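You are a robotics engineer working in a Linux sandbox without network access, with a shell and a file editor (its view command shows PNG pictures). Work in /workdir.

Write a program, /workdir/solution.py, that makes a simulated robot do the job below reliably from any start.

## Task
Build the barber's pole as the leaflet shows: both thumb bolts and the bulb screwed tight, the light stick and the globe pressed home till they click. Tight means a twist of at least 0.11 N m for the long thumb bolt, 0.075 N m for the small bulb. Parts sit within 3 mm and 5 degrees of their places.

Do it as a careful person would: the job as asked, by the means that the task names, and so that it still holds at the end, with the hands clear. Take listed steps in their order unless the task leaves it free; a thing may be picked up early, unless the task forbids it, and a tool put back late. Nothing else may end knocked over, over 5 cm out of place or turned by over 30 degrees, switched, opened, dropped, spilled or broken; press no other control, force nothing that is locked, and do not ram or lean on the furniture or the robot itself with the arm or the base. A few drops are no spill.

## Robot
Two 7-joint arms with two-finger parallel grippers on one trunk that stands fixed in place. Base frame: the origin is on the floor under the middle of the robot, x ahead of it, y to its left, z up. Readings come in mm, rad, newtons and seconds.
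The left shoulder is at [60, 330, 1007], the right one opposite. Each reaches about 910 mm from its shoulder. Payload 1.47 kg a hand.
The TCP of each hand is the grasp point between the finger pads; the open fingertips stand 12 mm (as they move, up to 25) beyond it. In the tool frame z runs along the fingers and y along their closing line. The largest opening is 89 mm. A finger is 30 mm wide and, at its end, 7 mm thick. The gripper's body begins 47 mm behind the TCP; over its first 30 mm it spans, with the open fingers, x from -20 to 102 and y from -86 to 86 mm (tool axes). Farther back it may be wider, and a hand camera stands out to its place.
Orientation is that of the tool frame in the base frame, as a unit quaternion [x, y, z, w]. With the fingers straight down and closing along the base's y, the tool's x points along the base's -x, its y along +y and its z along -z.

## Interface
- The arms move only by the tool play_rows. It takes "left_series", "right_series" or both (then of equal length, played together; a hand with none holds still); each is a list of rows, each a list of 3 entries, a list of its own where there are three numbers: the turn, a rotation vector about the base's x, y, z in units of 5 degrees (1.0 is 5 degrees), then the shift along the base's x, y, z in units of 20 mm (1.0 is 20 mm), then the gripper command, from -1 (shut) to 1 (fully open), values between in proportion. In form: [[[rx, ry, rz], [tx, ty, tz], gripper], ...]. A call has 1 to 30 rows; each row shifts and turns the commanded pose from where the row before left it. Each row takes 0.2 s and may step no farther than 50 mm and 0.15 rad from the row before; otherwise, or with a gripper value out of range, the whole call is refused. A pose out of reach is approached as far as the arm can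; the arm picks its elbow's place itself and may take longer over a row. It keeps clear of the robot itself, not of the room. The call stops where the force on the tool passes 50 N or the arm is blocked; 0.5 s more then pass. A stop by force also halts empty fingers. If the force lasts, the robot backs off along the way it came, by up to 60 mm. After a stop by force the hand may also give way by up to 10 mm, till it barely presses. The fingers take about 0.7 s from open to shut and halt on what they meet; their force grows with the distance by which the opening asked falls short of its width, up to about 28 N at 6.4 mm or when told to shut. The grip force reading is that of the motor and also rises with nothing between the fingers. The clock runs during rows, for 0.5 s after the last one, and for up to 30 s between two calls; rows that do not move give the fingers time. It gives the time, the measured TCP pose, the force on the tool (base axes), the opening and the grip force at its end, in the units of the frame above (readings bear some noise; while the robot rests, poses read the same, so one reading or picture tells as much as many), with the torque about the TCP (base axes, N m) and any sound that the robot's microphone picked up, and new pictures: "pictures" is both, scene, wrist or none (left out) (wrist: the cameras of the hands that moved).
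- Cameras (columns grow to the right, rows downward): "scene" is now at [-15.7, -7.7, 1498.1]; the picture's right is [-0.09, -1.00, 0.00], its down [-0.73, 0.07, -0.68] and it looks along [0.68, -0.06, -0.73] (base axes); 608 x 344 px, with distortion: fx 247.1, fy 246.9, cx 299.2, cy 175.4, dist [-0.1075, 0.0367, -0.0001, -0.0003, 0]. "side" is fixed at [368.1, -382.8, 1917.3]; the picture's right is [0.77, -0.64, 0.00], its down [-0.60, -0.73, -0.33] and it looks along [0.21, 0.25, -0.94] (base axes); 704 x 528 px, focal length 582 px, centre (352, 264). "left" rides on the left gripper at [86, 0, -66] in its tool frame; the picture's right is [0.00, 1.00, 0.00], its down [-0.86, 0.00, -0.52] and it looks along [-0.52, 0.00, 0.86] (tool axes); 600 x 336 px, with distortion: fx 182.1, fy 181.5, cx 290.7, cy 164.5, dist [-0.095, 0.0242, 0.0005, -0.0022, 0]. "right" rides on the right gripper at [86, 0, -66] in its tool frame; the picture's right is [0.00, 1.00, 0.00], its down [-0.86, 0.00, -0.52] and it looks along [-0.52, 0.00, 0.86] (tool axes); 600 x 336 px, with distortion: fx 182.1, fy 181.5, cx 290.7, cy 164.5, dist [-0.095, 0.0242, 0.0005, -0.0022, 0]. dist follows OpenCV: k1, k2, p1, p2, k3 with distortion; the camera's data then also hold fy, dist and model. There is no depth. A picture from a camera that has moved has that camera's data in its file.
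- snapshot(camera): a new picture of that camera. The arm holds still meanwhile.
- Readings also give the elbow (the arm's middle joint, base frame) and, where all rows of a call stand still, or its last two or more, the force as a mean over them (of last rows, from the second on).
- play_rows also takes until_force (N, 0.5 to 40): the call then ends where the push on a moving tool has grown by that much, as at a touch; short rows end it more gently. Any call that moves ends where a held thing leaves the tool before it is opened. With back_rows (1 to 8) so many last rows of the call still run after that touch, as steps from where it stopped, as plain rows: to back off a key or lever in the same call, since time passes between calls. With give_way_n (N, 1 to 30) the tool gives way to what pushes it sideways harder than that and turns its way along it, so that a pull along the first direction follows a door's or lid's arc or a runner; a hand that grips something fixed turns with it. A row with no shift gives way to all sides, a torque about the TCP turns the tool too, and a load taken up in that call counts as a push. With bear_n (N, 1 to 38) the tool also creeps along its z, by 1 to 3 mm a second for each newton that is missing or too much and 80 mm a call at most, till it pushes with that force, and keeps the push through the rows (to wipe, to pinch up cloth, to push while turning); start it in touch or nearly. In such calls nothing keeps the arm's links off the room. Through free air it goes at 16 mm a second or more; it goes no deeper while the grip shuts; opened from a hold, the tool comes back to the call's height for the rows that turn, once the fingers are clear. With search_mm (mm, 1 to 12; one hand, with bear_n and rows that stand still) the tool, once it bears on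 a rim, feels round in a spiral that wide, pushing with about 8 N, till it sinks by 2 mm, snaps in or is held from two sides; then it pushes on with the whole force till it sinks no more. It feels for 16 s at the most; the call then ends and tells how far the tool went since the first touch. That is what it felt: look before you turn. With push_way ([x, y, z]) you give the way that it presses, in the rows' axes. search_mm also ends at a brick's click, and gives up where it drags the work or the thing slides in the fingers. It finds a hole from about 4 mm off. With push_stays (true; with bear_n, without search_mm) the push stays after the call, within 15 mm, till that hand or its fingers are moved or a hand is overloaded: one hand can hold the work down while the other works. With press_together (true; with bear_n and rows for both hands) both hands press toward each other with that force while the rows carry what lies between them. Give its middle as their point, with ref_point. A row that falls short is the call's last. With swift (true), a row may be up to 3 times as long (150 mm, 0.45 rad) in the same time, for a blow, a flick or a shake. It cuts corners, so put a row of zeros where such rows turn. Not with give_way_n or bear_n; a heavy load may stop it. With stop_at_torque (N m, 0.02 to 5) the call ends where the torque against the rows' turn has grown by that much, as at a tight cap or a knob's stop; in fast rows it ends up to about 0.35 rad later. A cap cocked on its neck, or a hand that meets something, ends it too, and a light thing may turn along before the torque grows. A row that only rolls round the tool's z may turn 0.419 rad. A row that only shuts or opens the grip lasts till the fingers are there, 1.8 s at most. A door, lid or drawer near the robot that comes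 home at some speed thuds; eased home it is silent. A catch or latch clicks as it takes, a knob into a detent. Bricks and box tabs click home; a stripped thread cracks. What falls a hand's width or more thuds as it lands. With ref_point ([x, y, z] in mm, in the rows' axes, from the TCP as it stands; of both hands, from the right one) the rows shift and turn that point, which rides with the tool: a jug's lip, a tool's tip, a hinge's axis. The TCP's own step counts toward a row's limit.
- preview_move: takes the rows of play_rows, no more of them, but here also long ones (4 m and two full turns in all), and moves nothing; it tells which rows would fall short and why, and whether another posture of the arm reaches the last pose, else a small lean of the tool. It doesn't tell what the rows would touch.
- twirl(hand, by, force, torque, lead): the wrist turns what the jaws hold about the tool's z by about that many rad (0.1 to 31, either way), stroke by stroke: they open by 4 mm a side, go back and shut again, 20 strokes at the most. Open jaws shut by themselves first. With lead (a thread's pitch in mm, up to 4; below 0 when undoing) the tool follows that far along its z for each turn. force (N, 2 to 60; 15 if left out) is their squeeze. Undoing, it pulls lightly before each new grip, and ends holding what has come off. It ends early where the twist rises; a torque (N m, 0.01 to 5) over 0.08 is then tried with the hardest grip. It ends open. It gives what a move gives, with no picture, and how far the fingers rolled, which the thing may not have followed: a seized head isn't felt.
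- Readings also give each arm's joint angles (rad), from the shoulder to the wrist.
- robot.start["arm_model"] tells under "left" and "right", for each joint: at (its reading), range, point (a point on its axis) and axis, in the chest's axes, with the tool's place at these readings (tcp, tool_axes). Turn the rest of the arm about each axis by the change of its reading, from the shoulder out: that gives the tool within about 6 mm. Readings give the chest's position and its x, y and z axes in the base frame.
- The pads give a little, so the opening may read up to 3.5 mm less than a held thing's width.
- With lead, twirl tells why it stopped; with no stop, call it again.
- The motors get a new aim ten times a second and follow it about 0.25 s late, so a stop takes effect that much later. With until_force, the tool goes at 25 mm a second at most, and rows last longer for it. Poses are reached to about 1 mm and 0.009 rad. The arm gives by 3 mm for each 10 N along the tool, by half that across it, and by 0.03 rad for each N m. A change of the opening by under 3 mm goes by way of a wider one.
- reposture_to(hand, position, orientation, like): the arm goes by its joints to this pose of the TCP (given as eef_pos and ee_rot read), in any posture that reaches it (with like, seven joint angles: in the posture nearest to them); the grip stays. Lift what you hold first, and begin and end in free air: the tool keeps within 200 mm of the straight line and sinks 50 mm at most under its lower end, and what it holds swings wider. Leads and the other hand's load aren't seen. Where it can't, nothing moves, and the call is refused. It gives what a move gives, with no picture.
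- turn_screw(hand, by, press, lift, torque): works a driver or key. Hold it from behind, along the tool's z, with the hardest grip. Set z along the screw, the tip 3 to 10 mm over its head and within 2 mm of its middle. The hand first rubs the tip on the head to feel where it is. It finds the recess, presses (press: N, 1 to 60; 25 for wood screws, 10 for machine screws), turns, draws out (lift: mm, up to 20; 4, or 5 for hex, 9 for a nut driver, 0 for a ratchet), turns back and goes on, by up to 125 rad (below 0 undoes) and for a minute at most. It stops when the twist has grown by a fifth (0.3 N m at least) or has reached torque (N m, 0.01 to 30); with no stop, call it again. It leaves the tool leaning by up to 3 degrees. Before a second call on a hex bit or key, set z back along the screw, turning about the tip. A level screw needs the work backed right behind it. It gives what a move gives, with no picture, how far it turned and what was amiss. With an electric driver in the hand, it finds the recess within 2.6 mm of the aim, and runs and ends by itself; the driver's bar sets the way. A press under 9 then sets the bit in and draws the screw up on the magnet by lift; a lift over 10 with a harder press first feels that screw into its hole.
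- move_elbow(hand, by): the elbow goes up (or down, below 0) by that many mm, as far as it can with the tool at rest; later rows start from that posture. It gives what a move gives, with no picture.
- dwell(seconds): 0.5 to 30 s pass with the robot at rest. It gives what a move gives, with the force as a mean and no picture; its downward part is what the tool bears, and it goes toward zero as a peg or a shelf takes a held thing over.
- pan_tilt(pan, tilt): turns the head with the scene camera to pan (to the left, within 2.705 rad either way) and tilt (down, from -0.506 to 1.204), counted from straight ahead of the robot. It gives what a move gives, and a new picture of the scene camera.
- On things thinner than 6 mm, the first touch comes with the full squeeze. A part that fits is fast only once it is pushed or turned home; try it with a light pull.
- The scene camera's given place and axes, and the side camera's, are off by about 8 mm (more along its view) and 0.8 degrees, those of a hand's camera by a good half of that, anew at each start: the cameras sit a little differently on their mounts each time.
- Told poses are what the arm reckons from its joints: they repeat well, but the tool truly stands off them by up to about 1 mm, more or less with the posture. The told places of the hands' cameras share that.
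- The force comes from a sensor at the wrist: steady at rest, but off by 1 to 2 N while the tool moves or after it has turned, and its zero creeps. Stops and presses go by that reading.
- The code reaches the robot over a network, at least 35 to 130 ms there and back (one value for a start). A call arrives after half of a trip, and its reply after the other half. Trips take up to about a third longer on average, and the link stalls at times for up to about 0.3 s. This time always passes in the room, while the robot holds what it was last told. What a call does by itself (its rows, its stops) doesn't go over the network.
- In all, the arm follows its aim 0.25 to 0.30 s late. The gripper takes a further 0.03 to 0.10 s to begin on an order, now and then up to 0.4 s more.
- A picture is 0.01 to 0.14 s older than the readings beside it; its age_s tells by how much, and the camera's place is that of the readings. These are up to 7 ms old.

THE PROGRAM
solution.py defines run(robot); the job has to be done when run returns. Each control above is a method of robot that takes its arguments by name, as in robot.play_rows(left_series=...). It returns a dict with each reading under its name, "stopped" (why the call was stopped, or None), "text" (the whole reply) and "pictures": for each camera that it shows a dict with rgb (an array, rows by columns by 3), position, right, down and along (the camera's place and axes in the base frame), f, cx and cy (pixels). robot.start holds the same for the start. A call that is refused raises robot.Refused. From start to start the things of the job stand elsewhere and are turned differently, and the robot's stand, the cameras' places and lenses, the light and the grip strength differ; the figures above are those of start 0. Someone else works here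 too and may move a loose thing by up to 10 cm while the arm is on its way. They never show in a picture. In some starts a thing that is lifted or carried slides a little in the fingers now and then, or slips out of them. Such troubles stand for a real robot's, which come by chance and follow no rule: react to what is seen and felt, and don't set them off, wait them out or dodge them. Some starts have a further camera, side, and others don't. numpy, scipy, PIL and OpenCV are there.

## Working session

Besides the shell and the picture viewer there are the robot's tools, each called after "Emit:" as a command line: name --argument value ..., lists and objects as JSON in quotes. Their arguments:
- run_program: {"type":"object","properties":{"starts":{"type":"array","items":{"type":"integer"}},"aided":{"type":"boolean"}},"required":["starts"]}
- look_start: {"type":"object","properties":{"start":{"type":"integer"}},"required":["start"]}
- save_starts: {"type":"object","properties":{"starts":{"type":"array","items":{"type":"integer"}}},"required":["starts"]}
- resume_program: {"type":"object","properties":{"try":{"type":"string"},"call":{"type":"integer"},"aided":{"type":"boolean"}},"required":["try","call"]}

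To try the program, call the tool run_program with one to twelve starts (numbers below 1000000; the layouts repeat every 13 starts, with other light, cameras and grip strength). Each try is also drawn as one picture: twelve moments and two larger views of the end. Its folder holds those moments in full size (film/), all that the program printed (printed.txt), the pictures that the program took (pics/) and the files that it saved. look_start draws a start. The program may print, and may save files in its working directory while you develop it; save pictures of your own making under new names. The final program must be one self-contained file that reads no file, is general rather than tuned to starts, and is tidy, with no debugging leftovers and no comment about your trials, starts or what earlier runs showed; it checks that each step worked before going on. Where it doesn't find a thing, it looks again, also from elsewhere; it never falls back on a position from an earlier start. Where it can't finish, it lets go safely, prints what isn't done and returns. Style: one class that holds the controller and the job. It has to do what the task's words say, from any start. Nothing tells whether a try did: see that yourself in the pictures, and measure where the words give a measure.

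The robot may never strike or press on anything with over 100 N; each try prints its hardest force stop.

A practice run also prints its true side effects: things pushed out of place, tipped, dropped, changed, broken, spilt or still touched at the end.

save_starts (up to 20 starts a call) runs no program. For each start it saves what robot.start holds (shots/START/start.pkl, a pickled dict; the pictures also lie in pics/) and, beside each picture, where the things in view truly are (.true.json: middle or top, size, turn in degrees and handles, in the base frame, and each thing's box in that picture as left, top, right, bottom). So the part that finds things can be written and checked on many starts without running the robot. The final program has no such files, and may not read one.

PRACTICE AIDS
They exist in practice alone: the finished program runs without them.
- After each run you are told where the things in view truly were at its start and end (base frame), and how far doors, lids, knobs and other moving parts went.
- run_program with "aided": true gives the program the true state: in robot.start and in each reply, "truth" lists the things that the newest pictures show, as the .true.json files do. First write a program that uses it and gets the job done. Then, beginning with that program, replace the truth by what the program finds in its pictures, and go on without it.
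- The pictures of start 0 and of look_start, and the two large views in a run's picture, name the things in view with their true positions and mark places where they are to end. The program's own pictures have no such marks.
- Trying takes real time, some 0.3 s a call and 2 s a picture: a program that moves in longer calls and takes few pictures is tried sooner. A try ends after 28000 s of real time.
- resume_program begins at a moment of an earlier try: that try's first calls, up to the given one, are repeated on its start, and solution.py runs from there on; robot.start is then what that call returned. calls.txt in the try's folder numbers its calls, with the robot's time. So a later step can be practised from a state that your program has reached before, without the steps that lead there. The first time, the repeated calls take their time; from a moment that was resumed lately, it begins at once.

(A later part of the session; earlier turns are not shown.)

```bash
cd /workdir && cat m/00_head.py m/01_shapes.py m/02_util.py
```

```text
"""Build the barber's pole: find the parts with the hand cameras, then fit them by sight and feel.

Lengths are in mm and angles in degrees, but for joint angles. A pose is a pair (place, axes).
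"""
from collections import namedtuple
from contextlib import suppress
from functools import cache, partial
from itertools import islice, product
from types import SimpleNamespace

import cv2
import numpy as np
from scipy.optimize import least_squares
from scipy.spatial.distance import cdist
from scipy.spatial.transform import Rotation

HANDS = ('left', 'right')
X, Y, UP = np.eye(3)
ROUGH_TABLE_HEIGHT = 740.0
TABLE_BEFORE_BASE = 195.0
WALL_RIGHT_OF_BASE = 645.0
CAMERA_IN_TOOL = np.array([86.0, 0.0, -66.0])
PARKED = np.array([450.0, 0.0, 80.0])
CROSSING = 170.0
FULLY_OPEN = 89.0
CELL = 2.0

# Least and greatest joint angles: the elbow stays up, clear of the furniture, and the wrist doesn't flip.
SAFE_JOINTS = (-3, -1, -0.3, 0.72, -2.2, -3, -3), (3, 3, 0.3, 3.2, 2.2, 3, 3)

# Shapes are lists of solids (kind, x, y, bottom, top, a, b), in mm from the middle of a thing's foot,
# with x toward its back. A box has half sides a and b; the others are round, with radius a and bore b.
SHAPES = {
    'base': [('rod', 0, 0, 10, 36, 62, 0), ('rod', 0, 0, 37, 39.5, 22.4, 0), ('rod', 0, 0, 43, 58, 10.9, 8),
             ('rod', 0, 45, 36, 58, 10.9, 8), ('rod', 0, -45, 36, 58, 10.9, 8),
             ('box', -45, 0, 36, 44, 6, 29.2), ('box', -45, 0, 36, 44, 2.8, 25.8)],
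    'rack': [('box', 0, 0, 0, 9, 52, 97.5), ('rod', 33, 78, 9, 69, 6.5, 0), ('rod', 33, 26, 9, 69, 6.5, 0),
             ('rod', 33, -26, 9, 40, 11, 0), ('rod', 33, -78, 9, 40, 11, 0), ('rod', -31, -78, 9, 39, 11, 0),
             ('rod', -31, -18, 9, 21, 10.3, 6.6), ('box', -33, 58, 9, 19, 4.5, 28.8)],
    'leaflet': [('box', 158, 0, -1, 0, 150, 210), ('rod', 52, -160.5, 0, 0.1, 33.5, 13)],
    'ring': [('rod', 0, 0, 0, 5, 19.4, 11.2), ('rod', 0, 0, 5, 20, 15.7, 10.9)],
    'stick': [('rod', 0, 0, 0, 124, 6.9, 0), ('rod', 0, 0, 127.8, 128, 5.55, 0)],
    'drum': [('rod', 0, 0, 0, 118, 18.8, 16.5)],
    'bush': [('rod', 0, 0, 0, 6, 16.4, 7.5), ('rod', 0, 0, 6, 16, 18.7, 7.4)],
    'tube': [('glass', 0, 0, 0, 150, 24.6, 0)],
    'collar': [('rod', 0, 0, 0, 18, 28.8, 26.3)],
    'pillar': [('steel', 0, 0, 0, 142, 6.5, 4.15)],
    'crown': [('rod', 0, 0, 0, 14, 28.8, 0), ('rod', 0, 0, 24, 38, 11.5, 7.1),
              ('rod', 0, 45, 0, 14.5, 11.6, 4.2), ('rod', 0, -45, 0, 14.5, 11.6, 4.2)],
    'bolt': [('rod', 0, 0, 0, 155, 3, 0), ('rod', 0, 0, 155, 173, 9, 0)],
    'bulb': [('rod', 0, 0, 0, 14, 6, 0), ('ball', 0, 0, 13.5, 41, 10.8, 0), ('rod', 0, 0, 41, 42.5, 8, 0)],
    'globe': [('rod', 0, 0, 0, 12, 15.8, 0), ('ball', 0, 0, 9, 65, 28.1, 0)],
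    'plate': [('box', 0, 0, 0, 34, 1.7, 25)],
}

# Where the rack keeps its parts.
RACKED = {'stick': (-31, -78, 9), 'pillar 1': (33, -78, 9), 'pillar 2': (33, -26, 9),
          'bolt 1': (33, 26, 9), 'bolt 2': (33, 78, 9), 'plate': (-33, 58, 9)}

# The tilts at which a fallen part may lie, where that is not only on its side.
FALLEN = {'ring': (104, 180), 'bush': (90, 180), 'crown': (), 'bolt': (87.4,), 'globe': (81.5, 102, 122.5, 144, 161, 180)}
REVERSIBLE = ('drum', 'tube', 'collar', 'pillar')

# A circle (radius, height) on each loose thing, and its colour against the table: log red, blue and brightness.
TINTS = {'base': (33, 36, 0.62, 0, -0.6), 'rack': (12, 9, 0.11, -0.23, 0.1), 'collar': (27.7, 14, 0.12, -0.38, -0.1),
         'drum': (17.7, 118, 0.03, 0, 0.2), 'ring': (13.5, 18, 0.15, -0.68, 0.2), 'bush': (13, 16, -0.3, 0.45, -0.3),
         'crown': (19, 22, 0, 0.02, -0.15), 'globe': (12, 40, 0.02, 0, 0.5), 'tube': (8, 75, -0.05, 0, -0.15),
         'bulb': (4, 32, 0.06, -0.13, 0.5)}
FALLEN_TINTS = {'bolt': (4, 164, 0.16, -0.65, 0), 'bulb': (3, 7, 0.16, -0.55, -0.1), 'globe': (14, 3, 0.12, -0.42, 0),
                'ring': TINTS['ring'], 'bush': TINTS['bush'], 'collar': TINTS['collar']}

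# The leaflet's steps in their order.
# width, opening: of the fingers on the part and around it; hold: where they take it, above its foot;
# low: the lowest that they may come on it; lean: of the tool, if there is a choice;
# seat: where the part's foot comes to rest, in the base's axes; mouth: the height at which it first meets the pole;
# slack: within this of its seat nothing can catch it; fall: how far it slides by itself, where fingers can't follow.
Step = namedtuple('Step', 'width opening hold low lean seat mouth slack fall', defaults=[0])
STEPS = {
    'ring': Step(33, 52, 13, 5, 30, (0, 0, 43), 58, 7),
    'stick': Step(14, 30, 117, 0, 30, (0, 0, 43), 63, 9),
    'drum': Step(38, 52, 104, 0, 30, (0, 0, 48), 171, 7),
    'bush': Step(38, 52, 11, 6, 30, (0, 0, 160), 171, 3),
    'tube': Step(50, 66, 135, 0, 30, (0, 0, 36), 176, 1.5),
    'collar': Step(59, 75, 9, 3, 65, (0, 0, 36), 186, 8, 31),
    'pillar 1': Step(14, 28, 134, 0, 30, (0, 45, 44), 58, 7),
    'pillar 2': Step(14, 28, 134, 0, 30, (0, -45, 44), 58, 7),
    'crown': Step(23, 62, 31, 25, 30, (0, 0, 180), 186, 2.5),
    'bolt 1': Step(20, 34, 160, 0, 30, (0, 45, 43), 195, 8, 17),
    'bolt 2': Step(20, 34, 160, 0, 30, (0, -45, 43), 195, 8, 17),
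    'bulb': Step(22.6, 40, 30, 19, 30, (0, 0, 210), 218, 4),
    'globe': Step(56, 74, 37, 0, 30, (0, 0, 204), 248, 8),
    'plate': Step(50, 66, 26, 11, 60, (-45, 0, 36), 44, 4),
}
FROM_THE_SIDE = ('collar', 'plate')
TURNED = ('crown', 'plate')
CLICKING = ('stick', 'globe')
STEADY = ('drum', 'tube', 'crown', 'globe')

# How well the edges of a lost or a seated part must match, where they are fainter or more easily mistaken than most.
FOUND_SCORE = {'bulb': 0.32, 'plate': 0.58}
SEATED_SCORE = {'crown': 0.27, 'tube': 0.27, 'plate': 0.44}

# turns, sink: from resting to tight; tips: the fingertips' height on the part; tight: N m.
Thread = namedtuple('Thread', 'turns sink tips tight')
THREADS = {'bolt 1': Thread(4, 4, 161, 0.11), 'bolt 2': Thread(4, 4, 161, 0.11), 'bulb': Thread(2, 5, 19, 0.075)}


def turn(axis, degrees):
    return Rotation.from_rotvec(np.radians(degrees) * np.asarray(axis, float)).as_matrix()


def tool_axes(yaw, lean):
    """Fingers down and leaning toward the heading yaw, with the camera on that side."""
    return turn(UP, yaw) @ turn(Y, -lean) @ np.diag([1.0, -1.0, -1.0])


def heading(way):
    return float(np.degrees(np.arctan2(way[1], way[0])))


def wrap(degrees, period=360):
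    return (degrees + period / 2) % period - period / 2


def norm(vectors):
    return np.linalg.norm(vectors, axis=-1)


def fingertip(gap):
    """How far the fingertips stand beyond the TCP at this opening."""
    return np.sqrt(55 ** 2 - (gap / 2 - 9) ** 2) - 30


def shifted(pose, step):
    """A pose (place, axes) after a shift in mm and a turn in degrees, both in its own axes."""
    place, axes = pose
    return place + axes @ step[:3], axes @ turn(step[3:], 1)


def moved(pose, way):
    return pose[0] + way, pose[1]


def raised(pose, z):
    return moved(pose, max(0.0, z - pose[0][2]) * UP)


def chain(frame, pose):
    """A pose given in a frame, as a pose in the room."""
    return frame[0] + frame[1] @ pose[0], frame[1] @ pose[1]


def relative(frame, pose):
    """A pose in the room, as seen from a frame."""
    return (pose[0] - frame[0]) @ frame[1], frame[1].T @ pose[1]


def alike(pose, other):
    return norm(pose[0] - other[0]) < 15 and np.trace(pose[1].T @ other[1]) > 2.9


def grid(**spans):
    """All steps within the given (reach, pitch) along x, y, z and about them (a, b, c)."""
    values = [np.arange(-spans[k][0], spans[k][0] + 1e-6, spans[k][1]) if k in spans else [0.0] for k in 'xyzabc']
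    return np.array(list(product(*values)))


def flat_steps(axes, steps):
    """Steps given in the room's axes, as steps in these axes."""
    return np.hstack([steps[:, :3] @ axes, steps[:, 3:] @ axes])


def displaced(shape, x, y, z):
    return [(kind, u + x, v + y, bottom + z, top + z, a, b) for kind, u, v, bottom, top, a, b in shape]


def upright(pose):
    return pose[1][2, 2] > 0.99


def kind_of(name):
    return name.split()[0]


def shape_of(name, x=0, y=0, z=0):
    return displaced(SHAPES[kind_of(name)], x, y, z)


def height_of(name):
    return max(solid[4] for solid in shape_of(name))


def radius_of(name):
    return max(norm((x, y)) + max(a, b) for _, x, y, _, _, a, b in shape_of(name))


def sides_of(name):
    return (0, 180) if name == 'plate' else range(0, 360, 10)


def tilts_of(name):
    return FALLEN.get(kind_of(name), (90,))


def resting(shape, axes):
    """The stance (height of its origin, axes) of a shape that rests on the table."""
    rise, tipped = axes[2, 2], norm(axes[:2, 2])
    return max(np.hypot(a * tipped, (top - bottom) / 2 * rise) - (top + bottom) / 2 * rise if kind == 'ball'
               else a * tipped - min(top * rise, bottom * rise) for kind, _, _, bottom, top, a, _ in shape), axes


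def posts(shape, pose):
    """Upright cylinders (x, y, top, radius) that cover a shape."""
    place, axes = pose
    tipped = norm(axes[:2, 2])
    rows = []
    for kind, x, y, bottom, top, a, b in shape:
        if kind == 'box':
            line = np.linspace((x, y + a - b, top), (x, y - a + b, top), 7)
            corners = product((-1, 1), (-1, 1), a / np.array([2, 4, 10])) if a > 10 else ()
            rows += [(*(place + axes @ (x + u * (a - r), y + v * (b - r), top)), r) for u, v, r in corners]
        else:
            line = np.linspace((x, y, top), (x, y, bottom), 1 + round(tipped * (top - bottom) / 8))
        rows += [(*(place + axes @ point + a * tipped * UP), a) for point in line]
    return rows


@cache
def gripper_balls(gap):
    """Balls (x, y, z, radius) in the tool's axes that cover the fingers, their links, the body and the camera."""
    y, tip = gap / 2, fingertip(gap)
    bars = [((x, y + 3.5, tip - 3.5, 3.5), (x, y + 5.5, tip - 36, 5.5)) for x in (-11, 0, 11)]
    for x in (-8, 8):
        knuckle = (x, y + 28, tip - 63, 12)
        bars += [((x, y + 11, tip - 46, 10), knuckle), (knuckle, (x, 40, -95, 13))]
    bars += [((0, 15, -67, 20), (0, 25, -90, 22)), ((0, 15, -115, 38), (0, 0, -150, 42)),
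             ((0, 0, -150, 44), (0, 0, -270, 48)), ((86, 0, -74, 17), (86, 25, -74, 17)),
             ((86, 10, -80, 20), (35, 10, -140, 22)), ((21, 0, -53, 7.5), (21, 25, -53, 7.5)),
             ((-42, 0, -94, 15), (-42, 30, -94, 15)), ((-33, 15, -105, 22), (-33, 15, -150, 22))]
    balls = np.vstack([np.linspace(*bar, 6) for bar in bars])
    return np.vstack([balls, balls * (1, -1, 1, 1)])


def solid_edges(solid, eye, pitch):
    """Points and directions along the rims and flanks of one solid, pitch rad apart as seen from eye."""
    kind, x, y, bottom, top, a, b = solid
    middle = np.array([x, y, 0.0])

    def line(start, end, least=1):
        near, far = norm(start - eye), norm(end - eye)
        count = int(np.clip(norm((start - eye) / near - (end - eye) / far) / pitch, least, 24))
        share = (np.arange(count)[:, None] + 0.5) / count
        share = share * near / (share * near + (1 - share) * far)
        return start + share * (end - start), np.tile((end - start) / norm(end - start), (count, 1))

    def loop(centre, u, v):
        count = int(np.clip(2 * np.pi * norm(u) / norm(centre - eye) / pitch, 10, 60))
        angle = np.linspace(0, 2 * np.pi, count, endpoint=False)[:, None]
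        return centre + np.cos(angle) * u + np.sin(angle) * v, (np.cos(angle) * v - np.sin(angle) * u) / norm(u)

    if kind == 'box':
        corners = middle + np.array([(a, b, top), (-a, b, top), (-a, -b, top), (a, -b, top)])
        tall = top - bottom > 20
        edges = [line(corners[k - 1], corners[k], 1 if tall else 10) for k in range(4)]
        face = corners[(corners[:, 0] > x) == (eye[0] > x)]
        feet = face - (top - bottom) * UP
        return edges + [line(*feet), *map(line, face, feet)] if tall else edges
    if kind == 'ball':
        centre, size = middle + UP * (bottom + top) / 2, np.array([a, a, (top - bottom) / 2])
        sight = (eye - centre) / size
        u, v = np.linalg.svd(sight[None])[2][1:] * np.sqrt(max(1 - 1 / (sight @ sight), 0.01))
        return [loop(centre + size * sight / (sight @ sight), size * u, size * v)]
    edges = [loop(middle + z * UP, r * X, r * Y) for z, r in ((top, a), (top, b), (bottom, a)) if r]
    away = norm((eye - middle)[:2])
    if away > 1.2 * a and top - bottom > 8:
        gleam = [22] if kind == 'steel' and abs(eye[2] - (bottom + top) / 2) < away else []
        for side, angle in product((-1, 1), [np.degrees(np.arccos(a / away))] + gleam):
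            flank = middle + a * turn(UP, heading(eye - middle) + side * angle) @ X
            edges.append(line(flank + bottom * UP, flank + top * UP))
    return edges


def outline(shape, eye, behind=(), pitch=0.01):
    """The edges of a shape that eye can see, all in the shape's axes. The solids in behind only hide edges."""
    points, ways = map(np.vstack, zip(*(edge for solid in shape for edge in solid_edges(solid, eye, pitch))))
    sight = eye - points
    sight[np.abs(sight) < 1e-3] = 1e-3
    seen = np.ones(len(points), bool)
    for kind, x, y, bottom, top, a, b in [*shape, *behind]:
        if kind == 'box':
            corners = np.array([[(x - a, y - b, bottom)], [(x + a, y + b, top)]]) + [[[0.3]], [[-0.3]]]
            enters, leaves = np.sort((corners - points) / sight, axis=0).clip(0, 1)
            seen &= enters.max(1) >= leaves.min(1)
        if kind in ('glass', 'box'):
            continue
        inset = (0.3 * (top - bottom), 0.1 * a) if kind == 'ball' else (0.5, 0.3)
        span = np.sort((np.array([[bottom + inset[0]], [top - inset[0]]]) - points[:, 2]) / sight[:, 2], axis=0)
        span = span.clip(0, 1)
        flat = points[:, :2] - (x, y)
        nearest = np.clip(-(flat * sight[:, :2]).sum(1) / (norm(sight[:, :2]) ** 2 + 1e-9), *span)
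        off_axis = norm(flat + np.array([nearest, *span])[..., None] * sight[:, :2])
        seen &= (span[1] <= span[0]) | (off_axis[0] > a - inset[1]) | (off_axis.max(0) < b)
    return points[seen], ways[seen]


def grain(image, sharpen=1):
    """The edges of an image as vectors of the doubled angle, 1 long at most."""
    du, dv = (cv2.Scharr(image, -1, *way, scale=1 / 32) for way in ((1, 0), (0, 1)))
    uu, vv, uv = (np.einsum('ijk,ijk->ij', *pair) for pair in ((du, du), (dv, dv), (du, dv)))
    power = np.sqrt((uu + vv) * cv2.dilate(uu + vv, np.ones((sharpen, sharpen))))
    return np.dstack([uu - vv, 2 * uv]) / (power + 0.02 ** 2)[..., None]


def doubled(normals):
    u, v = normals[..., 0], normals[..., 1]
    return np.stack([u * u - v * v, 2 * u * v], -1)


def sample(image, pixels, mode=cv2.INTER_LINEAR):
    """The image at a table of pixels; zero outside it."""
    return cv2.remap(image, pixels.astype(np.float32), None, mode)


class PoleBuilder:
```

```bash
cd /workdir && sed -n 228,382p m/50_job.py
```

```text
    def racked(self, name):
        return name in RACKED and norm(relative(self.things['rack'], self.things[name])[0] - RACKED[name]) < 8

    def sight(self, view, name, reach, limit=1):
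        """Measure a part where it rests, within reach of where it is thought to be. Gives its pose and score."""
        pose = self.things[name]
        swing = min(3, 200 / height_of(name))
        turns = name == 'crown' or not upright(pose)
        grids = [flat_steps(pose[1], grid(x=shift, y=shift, c=(swing * turns, pitch))) * limit
                 for shift, pitch in (((reach, 1), swing), ((0.5, 0.5), swing / 3))]
        doubt = np.r_[norm(pose[1][:2].T), swing * turns * abs(pose[1][2])] * limit
        rack = shape_of('rack', *np.negative(RACKED[name])) if self.racked(name) else ()
        return self.measure(view, name, pose, grids, doubt, rack)

    def confirm(self, name, reach):
        """See that a part still stands where it is thought to be, and note its exact place."""
        view = self.look()
        if name == 'plate' and self.racked(name):
            # Edge on, the plate is a few of many like lines; the rack tells which.
            grids = grid(x=(reach, 1), y=(reach, 1)), grid(x=(2, 0.5), y=(2, 0.5), c=(3, 0.5))
            self.map_rack(self.search([view], SHAPES['rack'], self.things['rack'], *grids)[0])
            reach = 1
        pose, score = self.sight(view, name, reach)
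        self.note('sight', name, score, pose)
        if score < (0.15 if not upright(pose) else 0.4 if name == 'plate' else 0.25):
            raise LookupError(f'the {name} is not where it was')
        self.things[name] = pose

    def take(self, name, plan):
        standing, opening = upright(self.things[name]), STEPS[name].opening - STEPS[name].width + plan.width

        def grasp(above=0):
            return moved(chain(self.things[name], plan.take), above * UP)

        self.travel(plan.hand, grasp(55))
        roomy = standing and self.clearance(grasp(55), 60, self.obstacles(but=name)) > 8
        self.grip(max(opening, 60 * roomy))
        self.approach(grasp(55))
        self.confirm(name, 12 if standing else 4)
        self.grip(plan.width + 7 if name == 'plate' and not standing else opening)
        self.move(grasp(30), until_force=4)
        if not self.move(grasp(), pace=4, until_force=4):
            self.shift(0.7 * UP)
        self.confirm(name, 3 if standing else 1)
        if norm(grasp()[0] - self.tool()[0]) > 5:
            raise LookupError(f'the {name} is not between the fingers')
        self.grip(0)
        if not max(plan.width - 6, 1.5) < self.gap() < plan.width + (3 if standing else 8):
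            if self.gap() < 1.5:
                del self.things[name]
            self.grip(opening)
            raise LookupError(f'the fingers did not close on the {name}')
        self.measure_grip(name, max(plan.width, self.gap()))

    def measure_grip(self, name, width):
        """Note how a part sits in the fingers, which have just centred and squared it."""
        view, standing = self.look(), upright(self.things[name])
        place, axes = relative(view.tool, self.things[name])
        hold = -place @ axes[:, 2]
        between = (place + hold * axes[:, 2]) * (1, 0, 1)
        if name != 'globe':
            axes = turn(np.cross(Y, axes[:, 2]), np.degrees(axes[1, 2])) @ axes
        self.things[name] = chain(view.tool, (between - hold * axes[:, 2], axes))
        pose = self.sight(view, name, 2, self.freedom(name) * (1, standing, 1, 1, 1, 1))[0]
        self.note('hold', name, 0, pose)
        pose = relative(view.tool, pose)
        off_middle = standing * np.clip(pose[0][1], -1.5, 1.5) / 2
        self.mount[self.hand][0] -= off_middle
        self.held = SimpleNamespace(name=name, pose=moved(pose, -off_middle * Y), width=width, stand=self.things.pop(name))

    @staticmethod
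    def freedom(name):
        """The steps of a held part that the camera can tell; it sees the plate only edge on."""
        return np.array([1, name != 'plate', name != 'plate', 0, 0, name == 'crown'])

    def sight_load(self, view, *wide):
        """The held part's pose and score near where it should be, or else the best after these steps."""
        name, freedom = self.held.name, self.freedom(self.held.name)
        level = turn(UP, 90 - heading(self.tool()[1][:, 1])) @ self.load()[1]
        near = grid(x=(11 if name == 'plate' and upright(self.held.stand) else 1, 0.5), y=(1, 0.5))
        grids = [flat_steps(level, steps * np.r_[freedom[:3], 1, 1, 1]) for steps in (*wide, near)]
        return self.measure(view, name, self.load(), grids, freedom * (1, 1, 0, 0, 0, 2), inertia=0.001 if wide else 0.004)

    def feel_sag(self):
        """Touch the open table with the held part and come back. Gives how much lower it hangs than was thought."""
        start, spot = self.tool(), self.way_out()
        if not spot:
            return 0
        self.carry(moved(spot, 70 * UP))
        self.lower(90)
        sag = self.foot_height()
        self.note('sag', self.held.name, sag, self.load())
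        self.held.pose = relative(self.tool(), moved(self.load(), -sag * UP))
        self.shift(30 * UP, pace=8)
        if sag < -10 or (sag > 10 and self.held.name in STEADY):
            raise LookupError(f'the {self.held.name} hangs badly in the fingers')
        self.carry(moved(start, sag * UP))
        return sag

    def check_hold(self, touched):
        """Measure how the part sits in the fingers, and give the view of that.

        It may have slid on its way, or tipped once it has touched the pole. The camera can mistake a long slide.
        """
        view, sagged = self.look(), False
        still, score = self.sight_load(view)
        slid, better = self.sight_load(view, grid(x=(7, 0.5), z=(16, 1)) + (5, 0, -12, 0, 0, 0))
        if touched or score < 0.2 or (better > score + 0.05 and still[0][2] - slid[0][2] > 4.5):
            tips = touched and height_of(self.held.name) > 100
            sagged = self.feel_sag() > 4
            view = self.look()
            still, score = self.sight_load(view)
            slid, better = self.sight_load(view, grid(x=(8, 0.5), a=(6 * tips, 1.5), b=(3 * tips, 1)) + (4, 0, 0, 0, 0, 0))
        self.held.pose = relative(self.tool(), slid if better > max(score + 0.1, 0 if sagged else 0.36) else still)
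        self.note('hold', self.held.name, score, self.load())
        if kind_of(self.held.name) == 'bolt' and (touched or sagged or not upright(self.held.stand)):
            self.check_shank()
        return view

    def check_shank(self):
        """See from the side whether a bolt hangs askew, which the hand's own camera can't tell."""
        head = shifted(self.load(), (0, 0, 173, 0, 0, 0))
        if view := self.look_across(head[0] - 90 * UP):
            level = turn(UP, 90 - heading(self.tool()[1][:, 1])) @ head[1]
            grids = [flat_steps(level, size * grid(x=(6, 1), b=(15, 0.5))) for size in (1, 0.2)]
            (_, axes), score = self.search([view], [('rod', 0, 0, -173, -35, 2.8, 0)], head, *grids, inertia=0.001)
            self.note('tilt', self.held.name, score, (_ - 173 * axes[:, 2], axes))
            if score > 0.3 and np.degrees(norm(axes[:, 2] - head[1][:, 2])) > 2:
                self.held.pose = relative(self.tool(), (head[0] - 173 * axes[:, 2], axes))

    # ---------------------------------------------------------------- fitting a part

    def sight_pole(self, view, behind=()):
        """Measure where the pole stands now, near its last place or else farther off; not if too much of it is hidden."""
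        near, fine = grid(x=(9, 1), y=(9, 1)), grid(x=(1, 0.5), y=(1, 0.5), c=(6, 1.5))
        far = grid(x=(100, 2), y=(100, 2)), grid(x=(1, 1), y=(1, 1), c=(90, 3))
        for grids, inertia, least in (([near], 0.004, 0.27), (far, 0.0005, 0.38)):
            pose, score = self.search([view], self.pole(), self.things['base'], *grids, fine, behind=behind, inertia=inertia)
            self.note('pole', 'base', score, pose, self.pole(), behind)
            if score > least:
                self.things['base'] = self.refine([view], self.pole(), pose, (1, 1, 0, 0, 0, 1), behind)
                return

    def view_pole(self, name, hand):
        """Look at a part's seat from the side with an empty hand, and measure where the pole stands. Gives the view."""
        seat = self.seat(name)[0]
        eye = np.r_[seat[:2], max(self.table + 290, seat[2] + height_of(name) + 130)]
        leans = (50, 35) if self.distance(hand, seat) > 600 else (25,)
        views = (view for rise, yaw, lean in product((0, 50), (0, -35, 35), leans) for view in self.look_from(
            eye + turn(UP, self.bearing(hand, seat) + yaw) @ (-2.6 * lean, 0, rise), hand, yaw, lean=lean))
        view = next(views, None) or self.look()
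        self.sight_pole(view, shape_of(name, *STEPS[name].seat))
        return view
```

```bash
cd /workdir && cat m/30_edges.py; cat dev.py; cat off.py; cat t35.py; cat ll.sh
```

```text
    # ---------------------------------------------------------------- measuring in a picture

    def prepare(self, hand, picture, tool, gap):
        """A picture with its camera, its edges and a mask of what the gripper leaves free."""
        rgb = picture['rgb'].astype(np.float32)
        image = cv2.GaussianBlur(rgb, (0, 0), 0.7) / float(np.percentile(rgb[:220], 70))
        told = (np.array(picture['position'], float), np.array([picture[k] for k in ('right', 'down', 'along')], float).T)
        view = SimpleNamespace(hand=hand, image=image, grain=grain(image, 3), lens=picture, told=told, tool=tool, gap=gap)
        free = np.zeros(image.shape[:2], np.float32)
        free[3:int(0.86 * len(free)), 3:-3] = 1
        inner, tip = gap / 2, fingertip(gap)
        sections = [(inner, inner + 7, tip, 15), (inner, inner + 13, tip - 36, 15),
                    (inner, inner + 36, tip - 58, 19), (12, 60, -78, 19)]
        for side, k in product((-1, 1), range(3)):
            corners = [(x, side * y, z) for near, far, z, half in sections[k:k + 2]
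                       for y in (near, far) for x in (-half, half)]
            pixels = self.project(view, tool[0] + np.array(corners) @ tool[1].T)
            cv2.fillConvexPoly(free, cv2.convexHull(pixels.round().astype(np.int32)), 0)
        view.free = cv2.erode(free, np.ones((7, 7) if self.mount[hand].any() else (25, 25)))
        return view

    def camera(self, view):
        return shifted(view.told, self.mount[view.hand])

    def project(self, view, points):
        eye, axes = self.camera(view)
        local = (points - eye) @ axes
        x, y = np.clip(np.moveaxis(local[..., :2] / np.maximum(local[..., 2:], 1), -1, 0), -5, 5)
        k1, k2, p1, p2, k3 = view.lens['dist']
        r2 = x * x + y * y
        radial = 1 + r2 * (k1 + r2 * (k2 + r2 * k3))
        u = view.lens['f'] * (x * radial + 2 * p1 * x * y + p2 * (r2 + 2 * x * x)) + view.lens['cx']
        v = view.lens['fy'] * (y * radial + 2 * p2 * x * y + p1 * (r2 + 2 * y * y)) + view.lens['cy']
        return np.stack([u, v], -1)

    def visible(self, view, shape, pose, behind=()):
        """The part of a shape's outline that is in the picture, and what share of the outline that is."""
        place, axes = pose
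        points, ways = outline(shape, (self.camera(view)[0] - place) @ axes, behind)
        if not len(points):
            return points, ways, 0.0
        spots = place + points @ axes.T
        y = np.abs((spots - view.tool[0]) @ view.tool[1][:, 1])
        between_fingers = (y < view.gap / 2 + 4) & (norm((spots - view.tool[0])[:, :2]) < 36)
        seen = between_fingers | (sample(view.free, self.project(view, spots)[None])[0] > 0.9)
        return points[seen], ways[seen], seen.mean()

    def trace(self, view, points, ways):
        """Pixels of edge points, and the picture's unit normals across the edges."""
        pixels = self.project(view, points)
        along = self.project(view, points + 0.5 * ways) - pixels
        return pixels, along[..., ::-1] * (1, -1) / (norm(along)[..., None] + 1e-9)

    def search(self, views, shape, pose, *grids, behind=(), inertia=0.004):
        """Try one grid of steps after the other. Gives the best pose and how well its edges match (1 at best)."""
        for steps in grids:
            place, axes = pose
            turns = (axes @ Rotation.from_rotvec(steps[:, 3:], degrees=True).as_matrix()).transpose(0, 2, 1)
            scores, weight = np.zeros(len(steps)), 0.05
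            for view in views:
                points, ways, share = self.visible(view, shape, pose, behind)
                if share:
                    spots = (place + steps[:, :3] @ axes.T)[:, None] + points @ turns
                    pixels, normals = self.trace(view, spots, ways @ turns)
                    scores += share * (sample(view.grain, pixels) * doubled(normals)).sum(2).mean(1)
                    weight += share
            best = (scores / weight - inertia * norm(steps * (1, 1, 1, 3, 3, 0))).argmax()
            pose = shifted(pose, steps[best])
        return pose, scores[best] / weight

    def edge_marks(self, view, shape, pose, behind=()):
        """For each point of the outline: the nearest edge in the picture, its normal and a weight."""
        points, ways, share = self.visible(view, shape, pose, behind)
        if not share:
            return points, np.zeros((0, 2)), np.zeros((0, 2)), np.zeros(0)
        pixels, normals = self.trace(view, pose[0] + points @ pose[1].T, ways @ pose[1].T)
        across = np.arange(-2.5, 2.6, 0.125)
        path = pixels[:, None] + across[:, None] * normals[:, None]
        slope = norm(sum(side / 2 * sample(view.image, path + side * normals[:, None], cv2.INTER_CUBIC) for side in (-1, 1)))
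        slope = cv2.GaussianBlur(slope, (13, 1), 2.5)
        crest = np.zeros(slope.shape, bool)
        crest[:, 2:-2] = (slope[:, 2:-2] >= slope[:, 1:-3]) & (slope[:, 2:-2] >= slope[:, 3:-1])
        best = (crest * slope * np.exp(-0.5 * across ** 2)).argmax(1)
        strength = (crest * slope)[np.arange(len(best)), best]
        return points, pixels + across[best, None] * normals, normals, strength ** 2 / (strength ** 2 + 0.025 ** 2)

    def misses(self, view, marks, pose):
        """Weighted pixel errors of edge marks, with far ones damped."""
        points, pixels, normals, weights = marks
        miss = ((self.project(view, pose[0] + points @ pose[1].T) - pixels) * normals).sum(1)
        return weights * np.sign(miss) * np.sqrt(np.log1p((miss / 0.5) ** 2))

    def refine(self, views, shape, pose, doubt, behind=()):
        """Fit the pose to the edges; doubt gives its six uncertainties."""
        def errors(step, marks):
            return np.concatenate([step] + [self.misses(v, m, shifted(pose, step * doubt)) for v, m in zip(views, marks)])

        step = np.zeros(6)
        for _ in range(3):
            marks = [self.edge_marks(view, shape, shifted(pose, step * doubt), behind) for view in views]
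            step = least_squares(errors, step, args=(marks,), max_nfev=8).x
        return shifted(pose, step * doubt)

    def measure(self, view, name, pose, grids, doubt, behind=(), **options):
        """A part's pose and score after a search and a fit; turns are about its top, which is seen best."""
        top = height_of(name) * np.eye(6)[2]
        shape, behind = shape_of(name, z=-top[2]), displaced(behind, 0, 0, -top[2])
        pose, score = self.search([view], shape, shifted(pose, top), *grids, behind=behind, **options)
        return shifted(self.refine([view], shape, pose, doubt, behind), -top), score

    def fit_mount(self, hand, views, base, height_doubt):
        """Find how the hand's camera really sits, and where the base is, from several views of the base."""
        shape, doubt = SHAPES['base'], np.array([4, 4, 6, 0.5, 0.5, 0.5])
        marks = []
        for view in views:
            pose, _ = self.search([view], shape, base, grid(x=(18, 1.5), y=(18, 1.5), z=(12, 6)),
                                  grid(x=(2, 1), y=(2, 1), z=(6, 3), c=(4, 2)))
            marks.append(self.edge_marks(view, shape, self.refine([view], shape, pose, (3, 3, 3, 1, 1, 2))))

        def posed(values):
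            return shifted(base, np.r_[values[6:9] * (1, 1, height_doubt / 10), 0, 0, values[9]])

        def errors(values):
            self.mount[hand] = values[:6] * doubt
            return np.concatenate([values[:6], values[8:9]] + [self.misses(v, m, posed(values)) for v, m in zip(views, marks)])

        values = least_squares(errors, np.zeros(10)).x
        errors(values)
        marks = [self.edge_marks(view, shape, posed(values)) for view in views]
        values = least_squares(errors, values).x
        errors(values)
        return posed(values)


import pickle,time,traceback
np.set_printoptions(precision=1,suppress=True,linewidth=200)
NAMES={'base':'pole base','ring':'drive ring','stick':'light stick','drum':'striped drum','bush':'top bush','tube':'clear tube','collar':'brass collar','pillar':'hollow pillar','crown':'pole crown','bolt':'long thumb bolt','bulb':'small bulb','globe':'white globe','plate':'name plate'}
LIMIT=1300; WATCH=False; DROPS=False; ALWAYS=False
class Dev(PoleBuilder):
    def __init__(s,robot):
        s.f=open('log.txt','w'); s.rec=[]; s.n=0; s.notes=[]; s.truth=[]; s.last={}; s.states={}; s.cur=''; s.pecks={}; s.shelf=(999,0)
        super().__init__(robot)
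    def log(s,*a): print(f"[{s.n} {s.now['t']:.0f}]",*a,file=s.f,flush=True)
    def tr(s,name,p):
        T=[t for t in s.truth if t['name']==NAMES.get(name.split()[0])]
        if not T: return ''
        t=min(T,key=lambda t:norm(np.array(t['centre'][:2])-p[:2]))
        return f"T{np.r_[t['centre'][:2],t['foot_top_z'][0]]-p} y{t['yaw']+90:.0f} t{t['tilt']}" if t['tilt']<20 else f"C{t['centre']} y{t['yaw']:.0f} t{t['tilt']}"
    def watch(s,o):
        if 'truth' not in o: return
        s.truth=o['truth']
        for t in s.truth:
            if t['name'] in('hollow pillar','long thumb bolt') or t['name'] not in NAMES.values(): continue
            c=np.array(t['centre']); l=s.last.get(t['name']); s.last[t['name']]=c
            if l is not None and norm(c-l)>2.5 and not (s.held and NAMES[s.held.name.split()[0]]==t['name']): s.log('  MOVED',t['name'],l,c,'tilt',t['tilt'],'tcp',s.tool()[0])
    def call(s,control,**k):
        s.n+=1; held=s.held
        if s.n>LIMIT: raise SystemError('limit')
        try: super().call(control,**k)
        except s.robot.Refused as e: s.log('REFUSED',control,e); raise
        finally:
            o=s.now; h=s.hand; s.watch(o)
            if 'base' in s.things:
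                e=relative(s.things['base'],(np.array(o['right_elbow']),np.eye(3)))[0]; s.shelf=min(s.shelf,(int(norm(np.maximum(e-(-527,-466,390),0))),s.n))
            if o.get('heard'): s.log('  HEARD',o['heard'])
            if 'until_force' in k: s.pecks[s.cur]=s.pecks.get(s.cur,0)+1
            s.log('   .',h[0],control[:4],{a:b for a,b in k.items() if a in('until_force','give_way_n')} or '',s.tool()[0],'F',np.array(o[h+'_force']),'Tz',o[h+'_torque'][2],'gap',s.gap(),o[h+'_finger_force'],'j3',o[h+'_joint angles'][2],f"foot {relative(s.things['base'],s.load())[0]} {s.tr(s.held.name,s.load()[0])}" if s.held else '',('STOP' if 'until_force' in k else 'HARD '+o['stopped'][:150]) if o['stopped'] else '')
    def look(s):
        s.n+=1; o=s.robot.snapshot(camera=s.hand); s.watch(o); p=o['pictures'][s.hand]
        if WATCH:
            if not s.rec: s.robot.pan_tilt(pan=-2.1,tilt=0.7)
            q=s.robot.snapshot(camera='scene'); g=cv2.blur(q['pictures']['scene']['rgb'][185:290,225:420].astype('f4'),(5,5)); g/=g.mean(); s.g0=getattr(s,'g0',g); s.log('WATCH',round(float(abs(g-s.g0).mean()),2))
        s.rec.append(dict(label=f'{s.n} {s.cur}',hand=s.hand,pose=s.tool(),gap=s.gap(),pic=p,truth=s.truth,mount=s.mount[s.hand].copy(),notes=[]))
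        return s.prepare(s.hand,p,s.tool(),s.gap())
    def note(s,tag,name,score,pose,shape=None,behind=()):
        s.log(tag,name,f'dz {pose[0][2]-s.seat(name)[0][2]:.1f}' if tag=='seat' else '',f'{score:.2f}',pose[0],'tilt',np.degrees(pose[1][:2,2]),f'yaw {heading(pose[1][:,0]):.1f}',s.tr(name,pose[0]))
        if tag=='examine': s.log('    mid',pose[0]+height_of(name)/2*pose[1][:,2],f'az {heading(pose[1][:,2]):.0f} tilt {np.degrees(np.arccos(min(1,pose[1][2,2]))):.1f}')
        s.rec[-1]['notes'].append((tag,name,score,pose,shape or shape_of(name),behind))
    def scan(s,chart,name,*a):
        t=time.time(); R=super().scan(chart,name,*a); r=R[0]; s.log('scan',name,f'{r[0]:.2f}',r[1][0],r[1][1][:,2],f'yaw {heading(r[1][1][:,0]):.0f}',s.tr(name,r[1][0]),f'2nd {R[1][0]:.2f} {time.time()-t:.1f}s'); return R
    def fit_mount(s,h,V,*a):
        r=super().fit_mount(h,V,*a); s.log('mount',h,len(V),s.mount[h],r[0],f'{heading(r[1][:,0]):.1f}'); return r
    def save(s,key):
        s.states[key]=(s.n,pickle.dumps({k:getattr(s,k) for k in('mount','jaws','hand','table','things','clutter','fitted','tightened')}))
    def plan(s,name):
        s.cur=name; s.save(name); t=time.time(); r=super().plan(name); s.log('PLAN',name,r.hand,'' if r.name==name else 'CLEAR '+r.name,f'lean {np.degrees(np.arccos(-r.put[1][2,2])):.0f}',f"take {heading((s.things[name][1]@r.take[1])[:,2]):.0f} put {heading(r.put[1][:,2]):.0f} {time.time()-t:.1f}s",r.spot and r.spot[0],f'cant {np.degrees((s.things[name][1]@r.take[1])[2,1]):.0f} w{r.width:.0f}'); return r
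    def carry(s,goal):
        n=s.held.name; s.rng=getattr(s,'rng',None) or np.random.default_rng(int(abs(s.mount['right'][0])*1e4)); s.dr=getattr(s,'dr',[])
        if DROPS and n not in s.dr and s.rng.random()<DROPS.get(n,DROPS.get(kind_of(n),0)): s.fuse=(999,int(s.rng.uniform(4,14))) if s.rng.random()<.75 else (999,int(s.rng.uniform(14,30)))
        s.dr.append(n); super().carry(goal); s.fuse=0
    fuse=0
    def play(s,rows,**k):
        if s.fuse:
            n=s.held.name; f=min(s.fuse[1],len(rows)-1,int((np.maximum.accumulate(np.cumsum([r[1][2]*20 for r in rows]))<s.fuse[0]).sum())); s.fuse=0; s.jaws[s.hand]=STEPS[n].width+3; s.things[n]=s.held.stand; s.held=None
            super().play(rows[:f]+[[a,b,s.row()[2]] for a,b,c in rows[f:f+3]]); s.log('DROP',n,f); raise LookupError('d '+n)
        return super().play(rows,**k)
    def fit(s,name):
        s.tries=0
        try: super().fit(name); s.log('RESULT ok',name,s.tries)
        except RuntimeError as e:
            s.log('RESULT',name,repr(e),s.tries)
            if not DROPS or kind_of(name) not in('bolt','bulb','globe','collar','bush'): raise
            print(e); s.set_down()
            if s.held: s.let_go()
    def take(s,name,plan):
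        s.tries+=1
        if DROPS and s.tries>6: raise RuntimeError('too many '+name)
        super().take(name,plan)
    def examine(s,name,pose):
        k=len(s.rec); r=super().examine(name,pose)
        if len(s.rec)>k: s.rec[-1]['exam']=(name,pose,len(s.rec)-k,s.table,dict(s.things),dict(s.fitted))
        return r
    def survey(s,*a):
        k=len(s.rec); r=super().survey(*a); s.save('x'); s.rec[-1]['survey']=(s.cur,len(s.rec)-k,s.states['x'][1],r.corners); return r
    def screw(s,name):
        if DROPS and name!='bulb': s.tightened.append(name); return
        s.cur='screw '+name; s.save(s.cur); s.log('SCREW',name); super().screw(name)
def run(robot):
    b=Dev(robot)
    try: b.run(); print('end',{k:v for k,v in b.pecks.items() if v>12})
    except Exception as e: traceback.print_exc(file=b.f); print('FAILED',b.cur,repr(e)[:150])
    b.log('shelf',b.shelf); b.f.close(); pickle.dump(b.rec,open('rec.pkl','wb')); pickle.dump(b.states,open('states.pkl','wb'))
import glob,time,sys
from rv import *
exec(compile(''.join(open(f).read() for f in sorted(glob.glob('m/*.py'))),'main','exec'))
np.set_printoptions(precision=2,suppress=True,linewidth=200)
def blank():
    b=PoleBuilder.__new__(PoleBuilder); b.mount={h:np.zeros(6) for h in HANDS}; return b
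def mkview(b,r,margin=3):
    v=b.prepare(r['hand'],r['pic'],r['pose'],r['gap']); v.rgb=r['pic']['rgb'].astype('float32'); v.label=r['label']; v.tool=r['pose']; return v
def things(rec):
    T={}
    for r in rec[:9]:
        for t in r['truth']: T.setdefault((t['name'],round(t['centre'][0]/9),round(t['centre'][1]/9)),t)
    T=list(T.values())
    if not any(t['name']=='pole base' for t in T): T.append(dict(name='pole base',centre=[700,[t for t in T if t['name']=='pop screen'][0]['centre'][1]-536,769],yaw=-90,foot_top_z=[740,798]))
    return T
def tpose(t): return np.r_[t['centre'][:2],t['foot_top_z'][0]].astype(float),turn(UP,t['yaw']+90)
def draw(b,v,shape,pose,n=360,behind=(),rad=None,text=''):
    P,_,_=b.visible(v,shape,pose,behind); u=b.project(v,pose[0]+P@pose[1].T) if len(P) else np.array([[300.,168]]); c=(u.min(0)+u.max(0))/2; rad=rad or int(np.ptp(u,axis=0).max()/2+10)
    i=cv2.getRectSubPix(v.rgb[:,:,::-1].copy(),(2*rad,2*rad),tuple(map(float,c))); i=cv2.resize((255*(i.clip(0,255)/255.)**.75).astype('uint8'),(n,n),interpolation=cv2.INTER_CUBIC)
    for q in (u-c)*n/2/rad+(n-1)/2: cv2.circle(i,tuple((q*16).round().astype(int)),14,(0,255,0),-1,cv2.LINE_AA,4)
    cv2.putText(i,text,(3,12),0,.42,(0,255,255))
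    return i
def rims(items,shape,behind=()):
    """items: (b,view,pose)"""
    G={}
    for b,v,pose in items:
        P,U,N,W=b.edge_marks(v,shape,pose,behind)
        if not len(P): continue
        eye=(b.camera(v)[0]-pose[0])@pose[1]; f=lambda Q:b.project(v,pose[0]+Q@pose[1].T)
        for i,s in enumerate(shape):
            for j,(Q,T) in enumerate(solid_edges(s,eye,.01)):
                k=norm(P[:,None]-Q).min(1)<1e-6
                if not k.any(): continue
                out=(P[k]-(s[1],s[2],0))*(1,1,0)
                if s[0]=='box': out=out-np.outer(out@T[0],T[0])
                out/=norm(out)[:,None]; u=f(P[k])
                G.setdefault((i,min(j,2+bool(s[6])) if s[0]!='box' else j),[]).append(np.c_[((U[k]-u)*N[k]).sum(1),((f(P[k]+out)-u)*N[k]).sum(1),((f(P[k]+UP)-u)*N[k]).sum(1),W[k]])
    for (i,j),g in sorted(G.items()):
        g=np.vstack(g); x=np.zeros(2); r=0
        for _ in range(8):
            w=g[:,3]/np.sqrt(1+((g[:,0]-g[:,1:3]@x)/.6)**2); A=g[:,1:3]*w[:,None]; x=np.linalg.solve(A.T@A+np.eye(2)*.5,A.T@(g[:,0]*w))
            w1=g[:,3]**2/(1+((g[:,0]-g[:,1]*r)/.6)**2); r=(w1*g[:,0]*g[:,1]).sum()/(w1*g[:,1]**2).sum()
        print('  ',shape[i],j,'n',len(g),'dr,dz',x,'dr %.2f w %.2f mad %.2f'%(r,g[:,3].mean(),np.median(np.abs(g[:,0]-g[:,1:3]@x))))
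NAMES={'ring':'drive ring','stick':'light stick','drum':'striped drum','bush':'top bush','tube':'clear tube','collar':'brass collar','pillar':'hollow pillar','crown':'pole crown','bolt':'long thumb bolt','bulb':'small bulb','globe':'white globe','plate':'name plate'}
def data(pat='018'):
    M=pickle.load(open('mounts.pkl','rb'))
    for d,rec in load(pat):
        b=blank(); b.base={}
        for h in HANDS:
            if (d[-2:],h) in M: b.mount[h],b.base[h]=M[d[-2:],h]
        yield d[-2:],b,rec,things(rec)
BASE=SHAPES['base']
def rackpose(T):
    P=[t for t in T if t['name'] in('hollow pillar','long thumb bolt')]; A=tpose(P[0])[1]
    return np.r_[np.mean([t['centre'][:2] for t in P],0),740]-33*A[:,0],A
from off import *
import pickle
class B(PoleBuilder):
    def travel(s,*a): pass
    def grip(s,*a): pass
    def move(s,*a,**k): pass
    def look(s): return 1
    def settle(s,v,n,g): return g,len(v)
def mk(run,st,key,C=B):
    b=C(SimpleNamespace(start=pickle.load(open(f'shots/{st%13}/start.pkl','rb')))); vars(b).update(pickle.loads(pickle.load(open(f'runs/{run}_start{st}/states.pkl','rb'))[key][1])); return b
if __name__=='__main__':
  for run,st,key in (('035',159,'bulb'),('035',160,'bulb')):
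    b=mk(run,st,key); b.things.pop(key)
    for x in range(320,-200,-40):
        print(f'{x:5}',''.join(str(b.examine(key,(b.by_base(x,y,0),np.eye(3)))[1]) for y in range(600,-600,-40)))
  b=mk('035',159,'bulb'); b.tried=[(np.zeros(3),np.eye(3))]
  b.things['bulb']=(np.array([946,-196,750.8]),turn(UP,-150)@turn(Y,90))
  for _ in range(3):
        t=time.time()
        try: p=b.plan('bulb')
        except RuntimeError as e: print(e); break
        print(p.name,p.hand,round(p.cost,1),p.part[0].round(),p.spot and p.spot[0].round(),p.take[0].round(),f'{time.time()-t:.0f}s')
        if not p.spot: break
        b.things[p.name]=moved(p.spot,-3*UP)
#!/bin/bash
# ll.sh RUN START from to : compact log lines
awk -v a=$3 -v b=$4 '{n=substr($1,2)+0} n>=a&&n<=b' runs/$1*_start$2/log.txt | sed -E "s/ +/ /g; s/\[ /[/g; s/ \]/]/g; s/ j3 [-0-9.]+//; s/ Tz [-0-9.]+//; s/'until_force': /u/; s/'give_way_n': /g/; s/^\[([0-9]+) [0-9]+\]/\1/; s/ \. ([lr]) play/ \1/; s/\.([] ])/\1/g; s/ y-?[0-9]+ t/ t/; s/STOP the tool touched.*/STOP/" | cut -c1-${5:-150}
```

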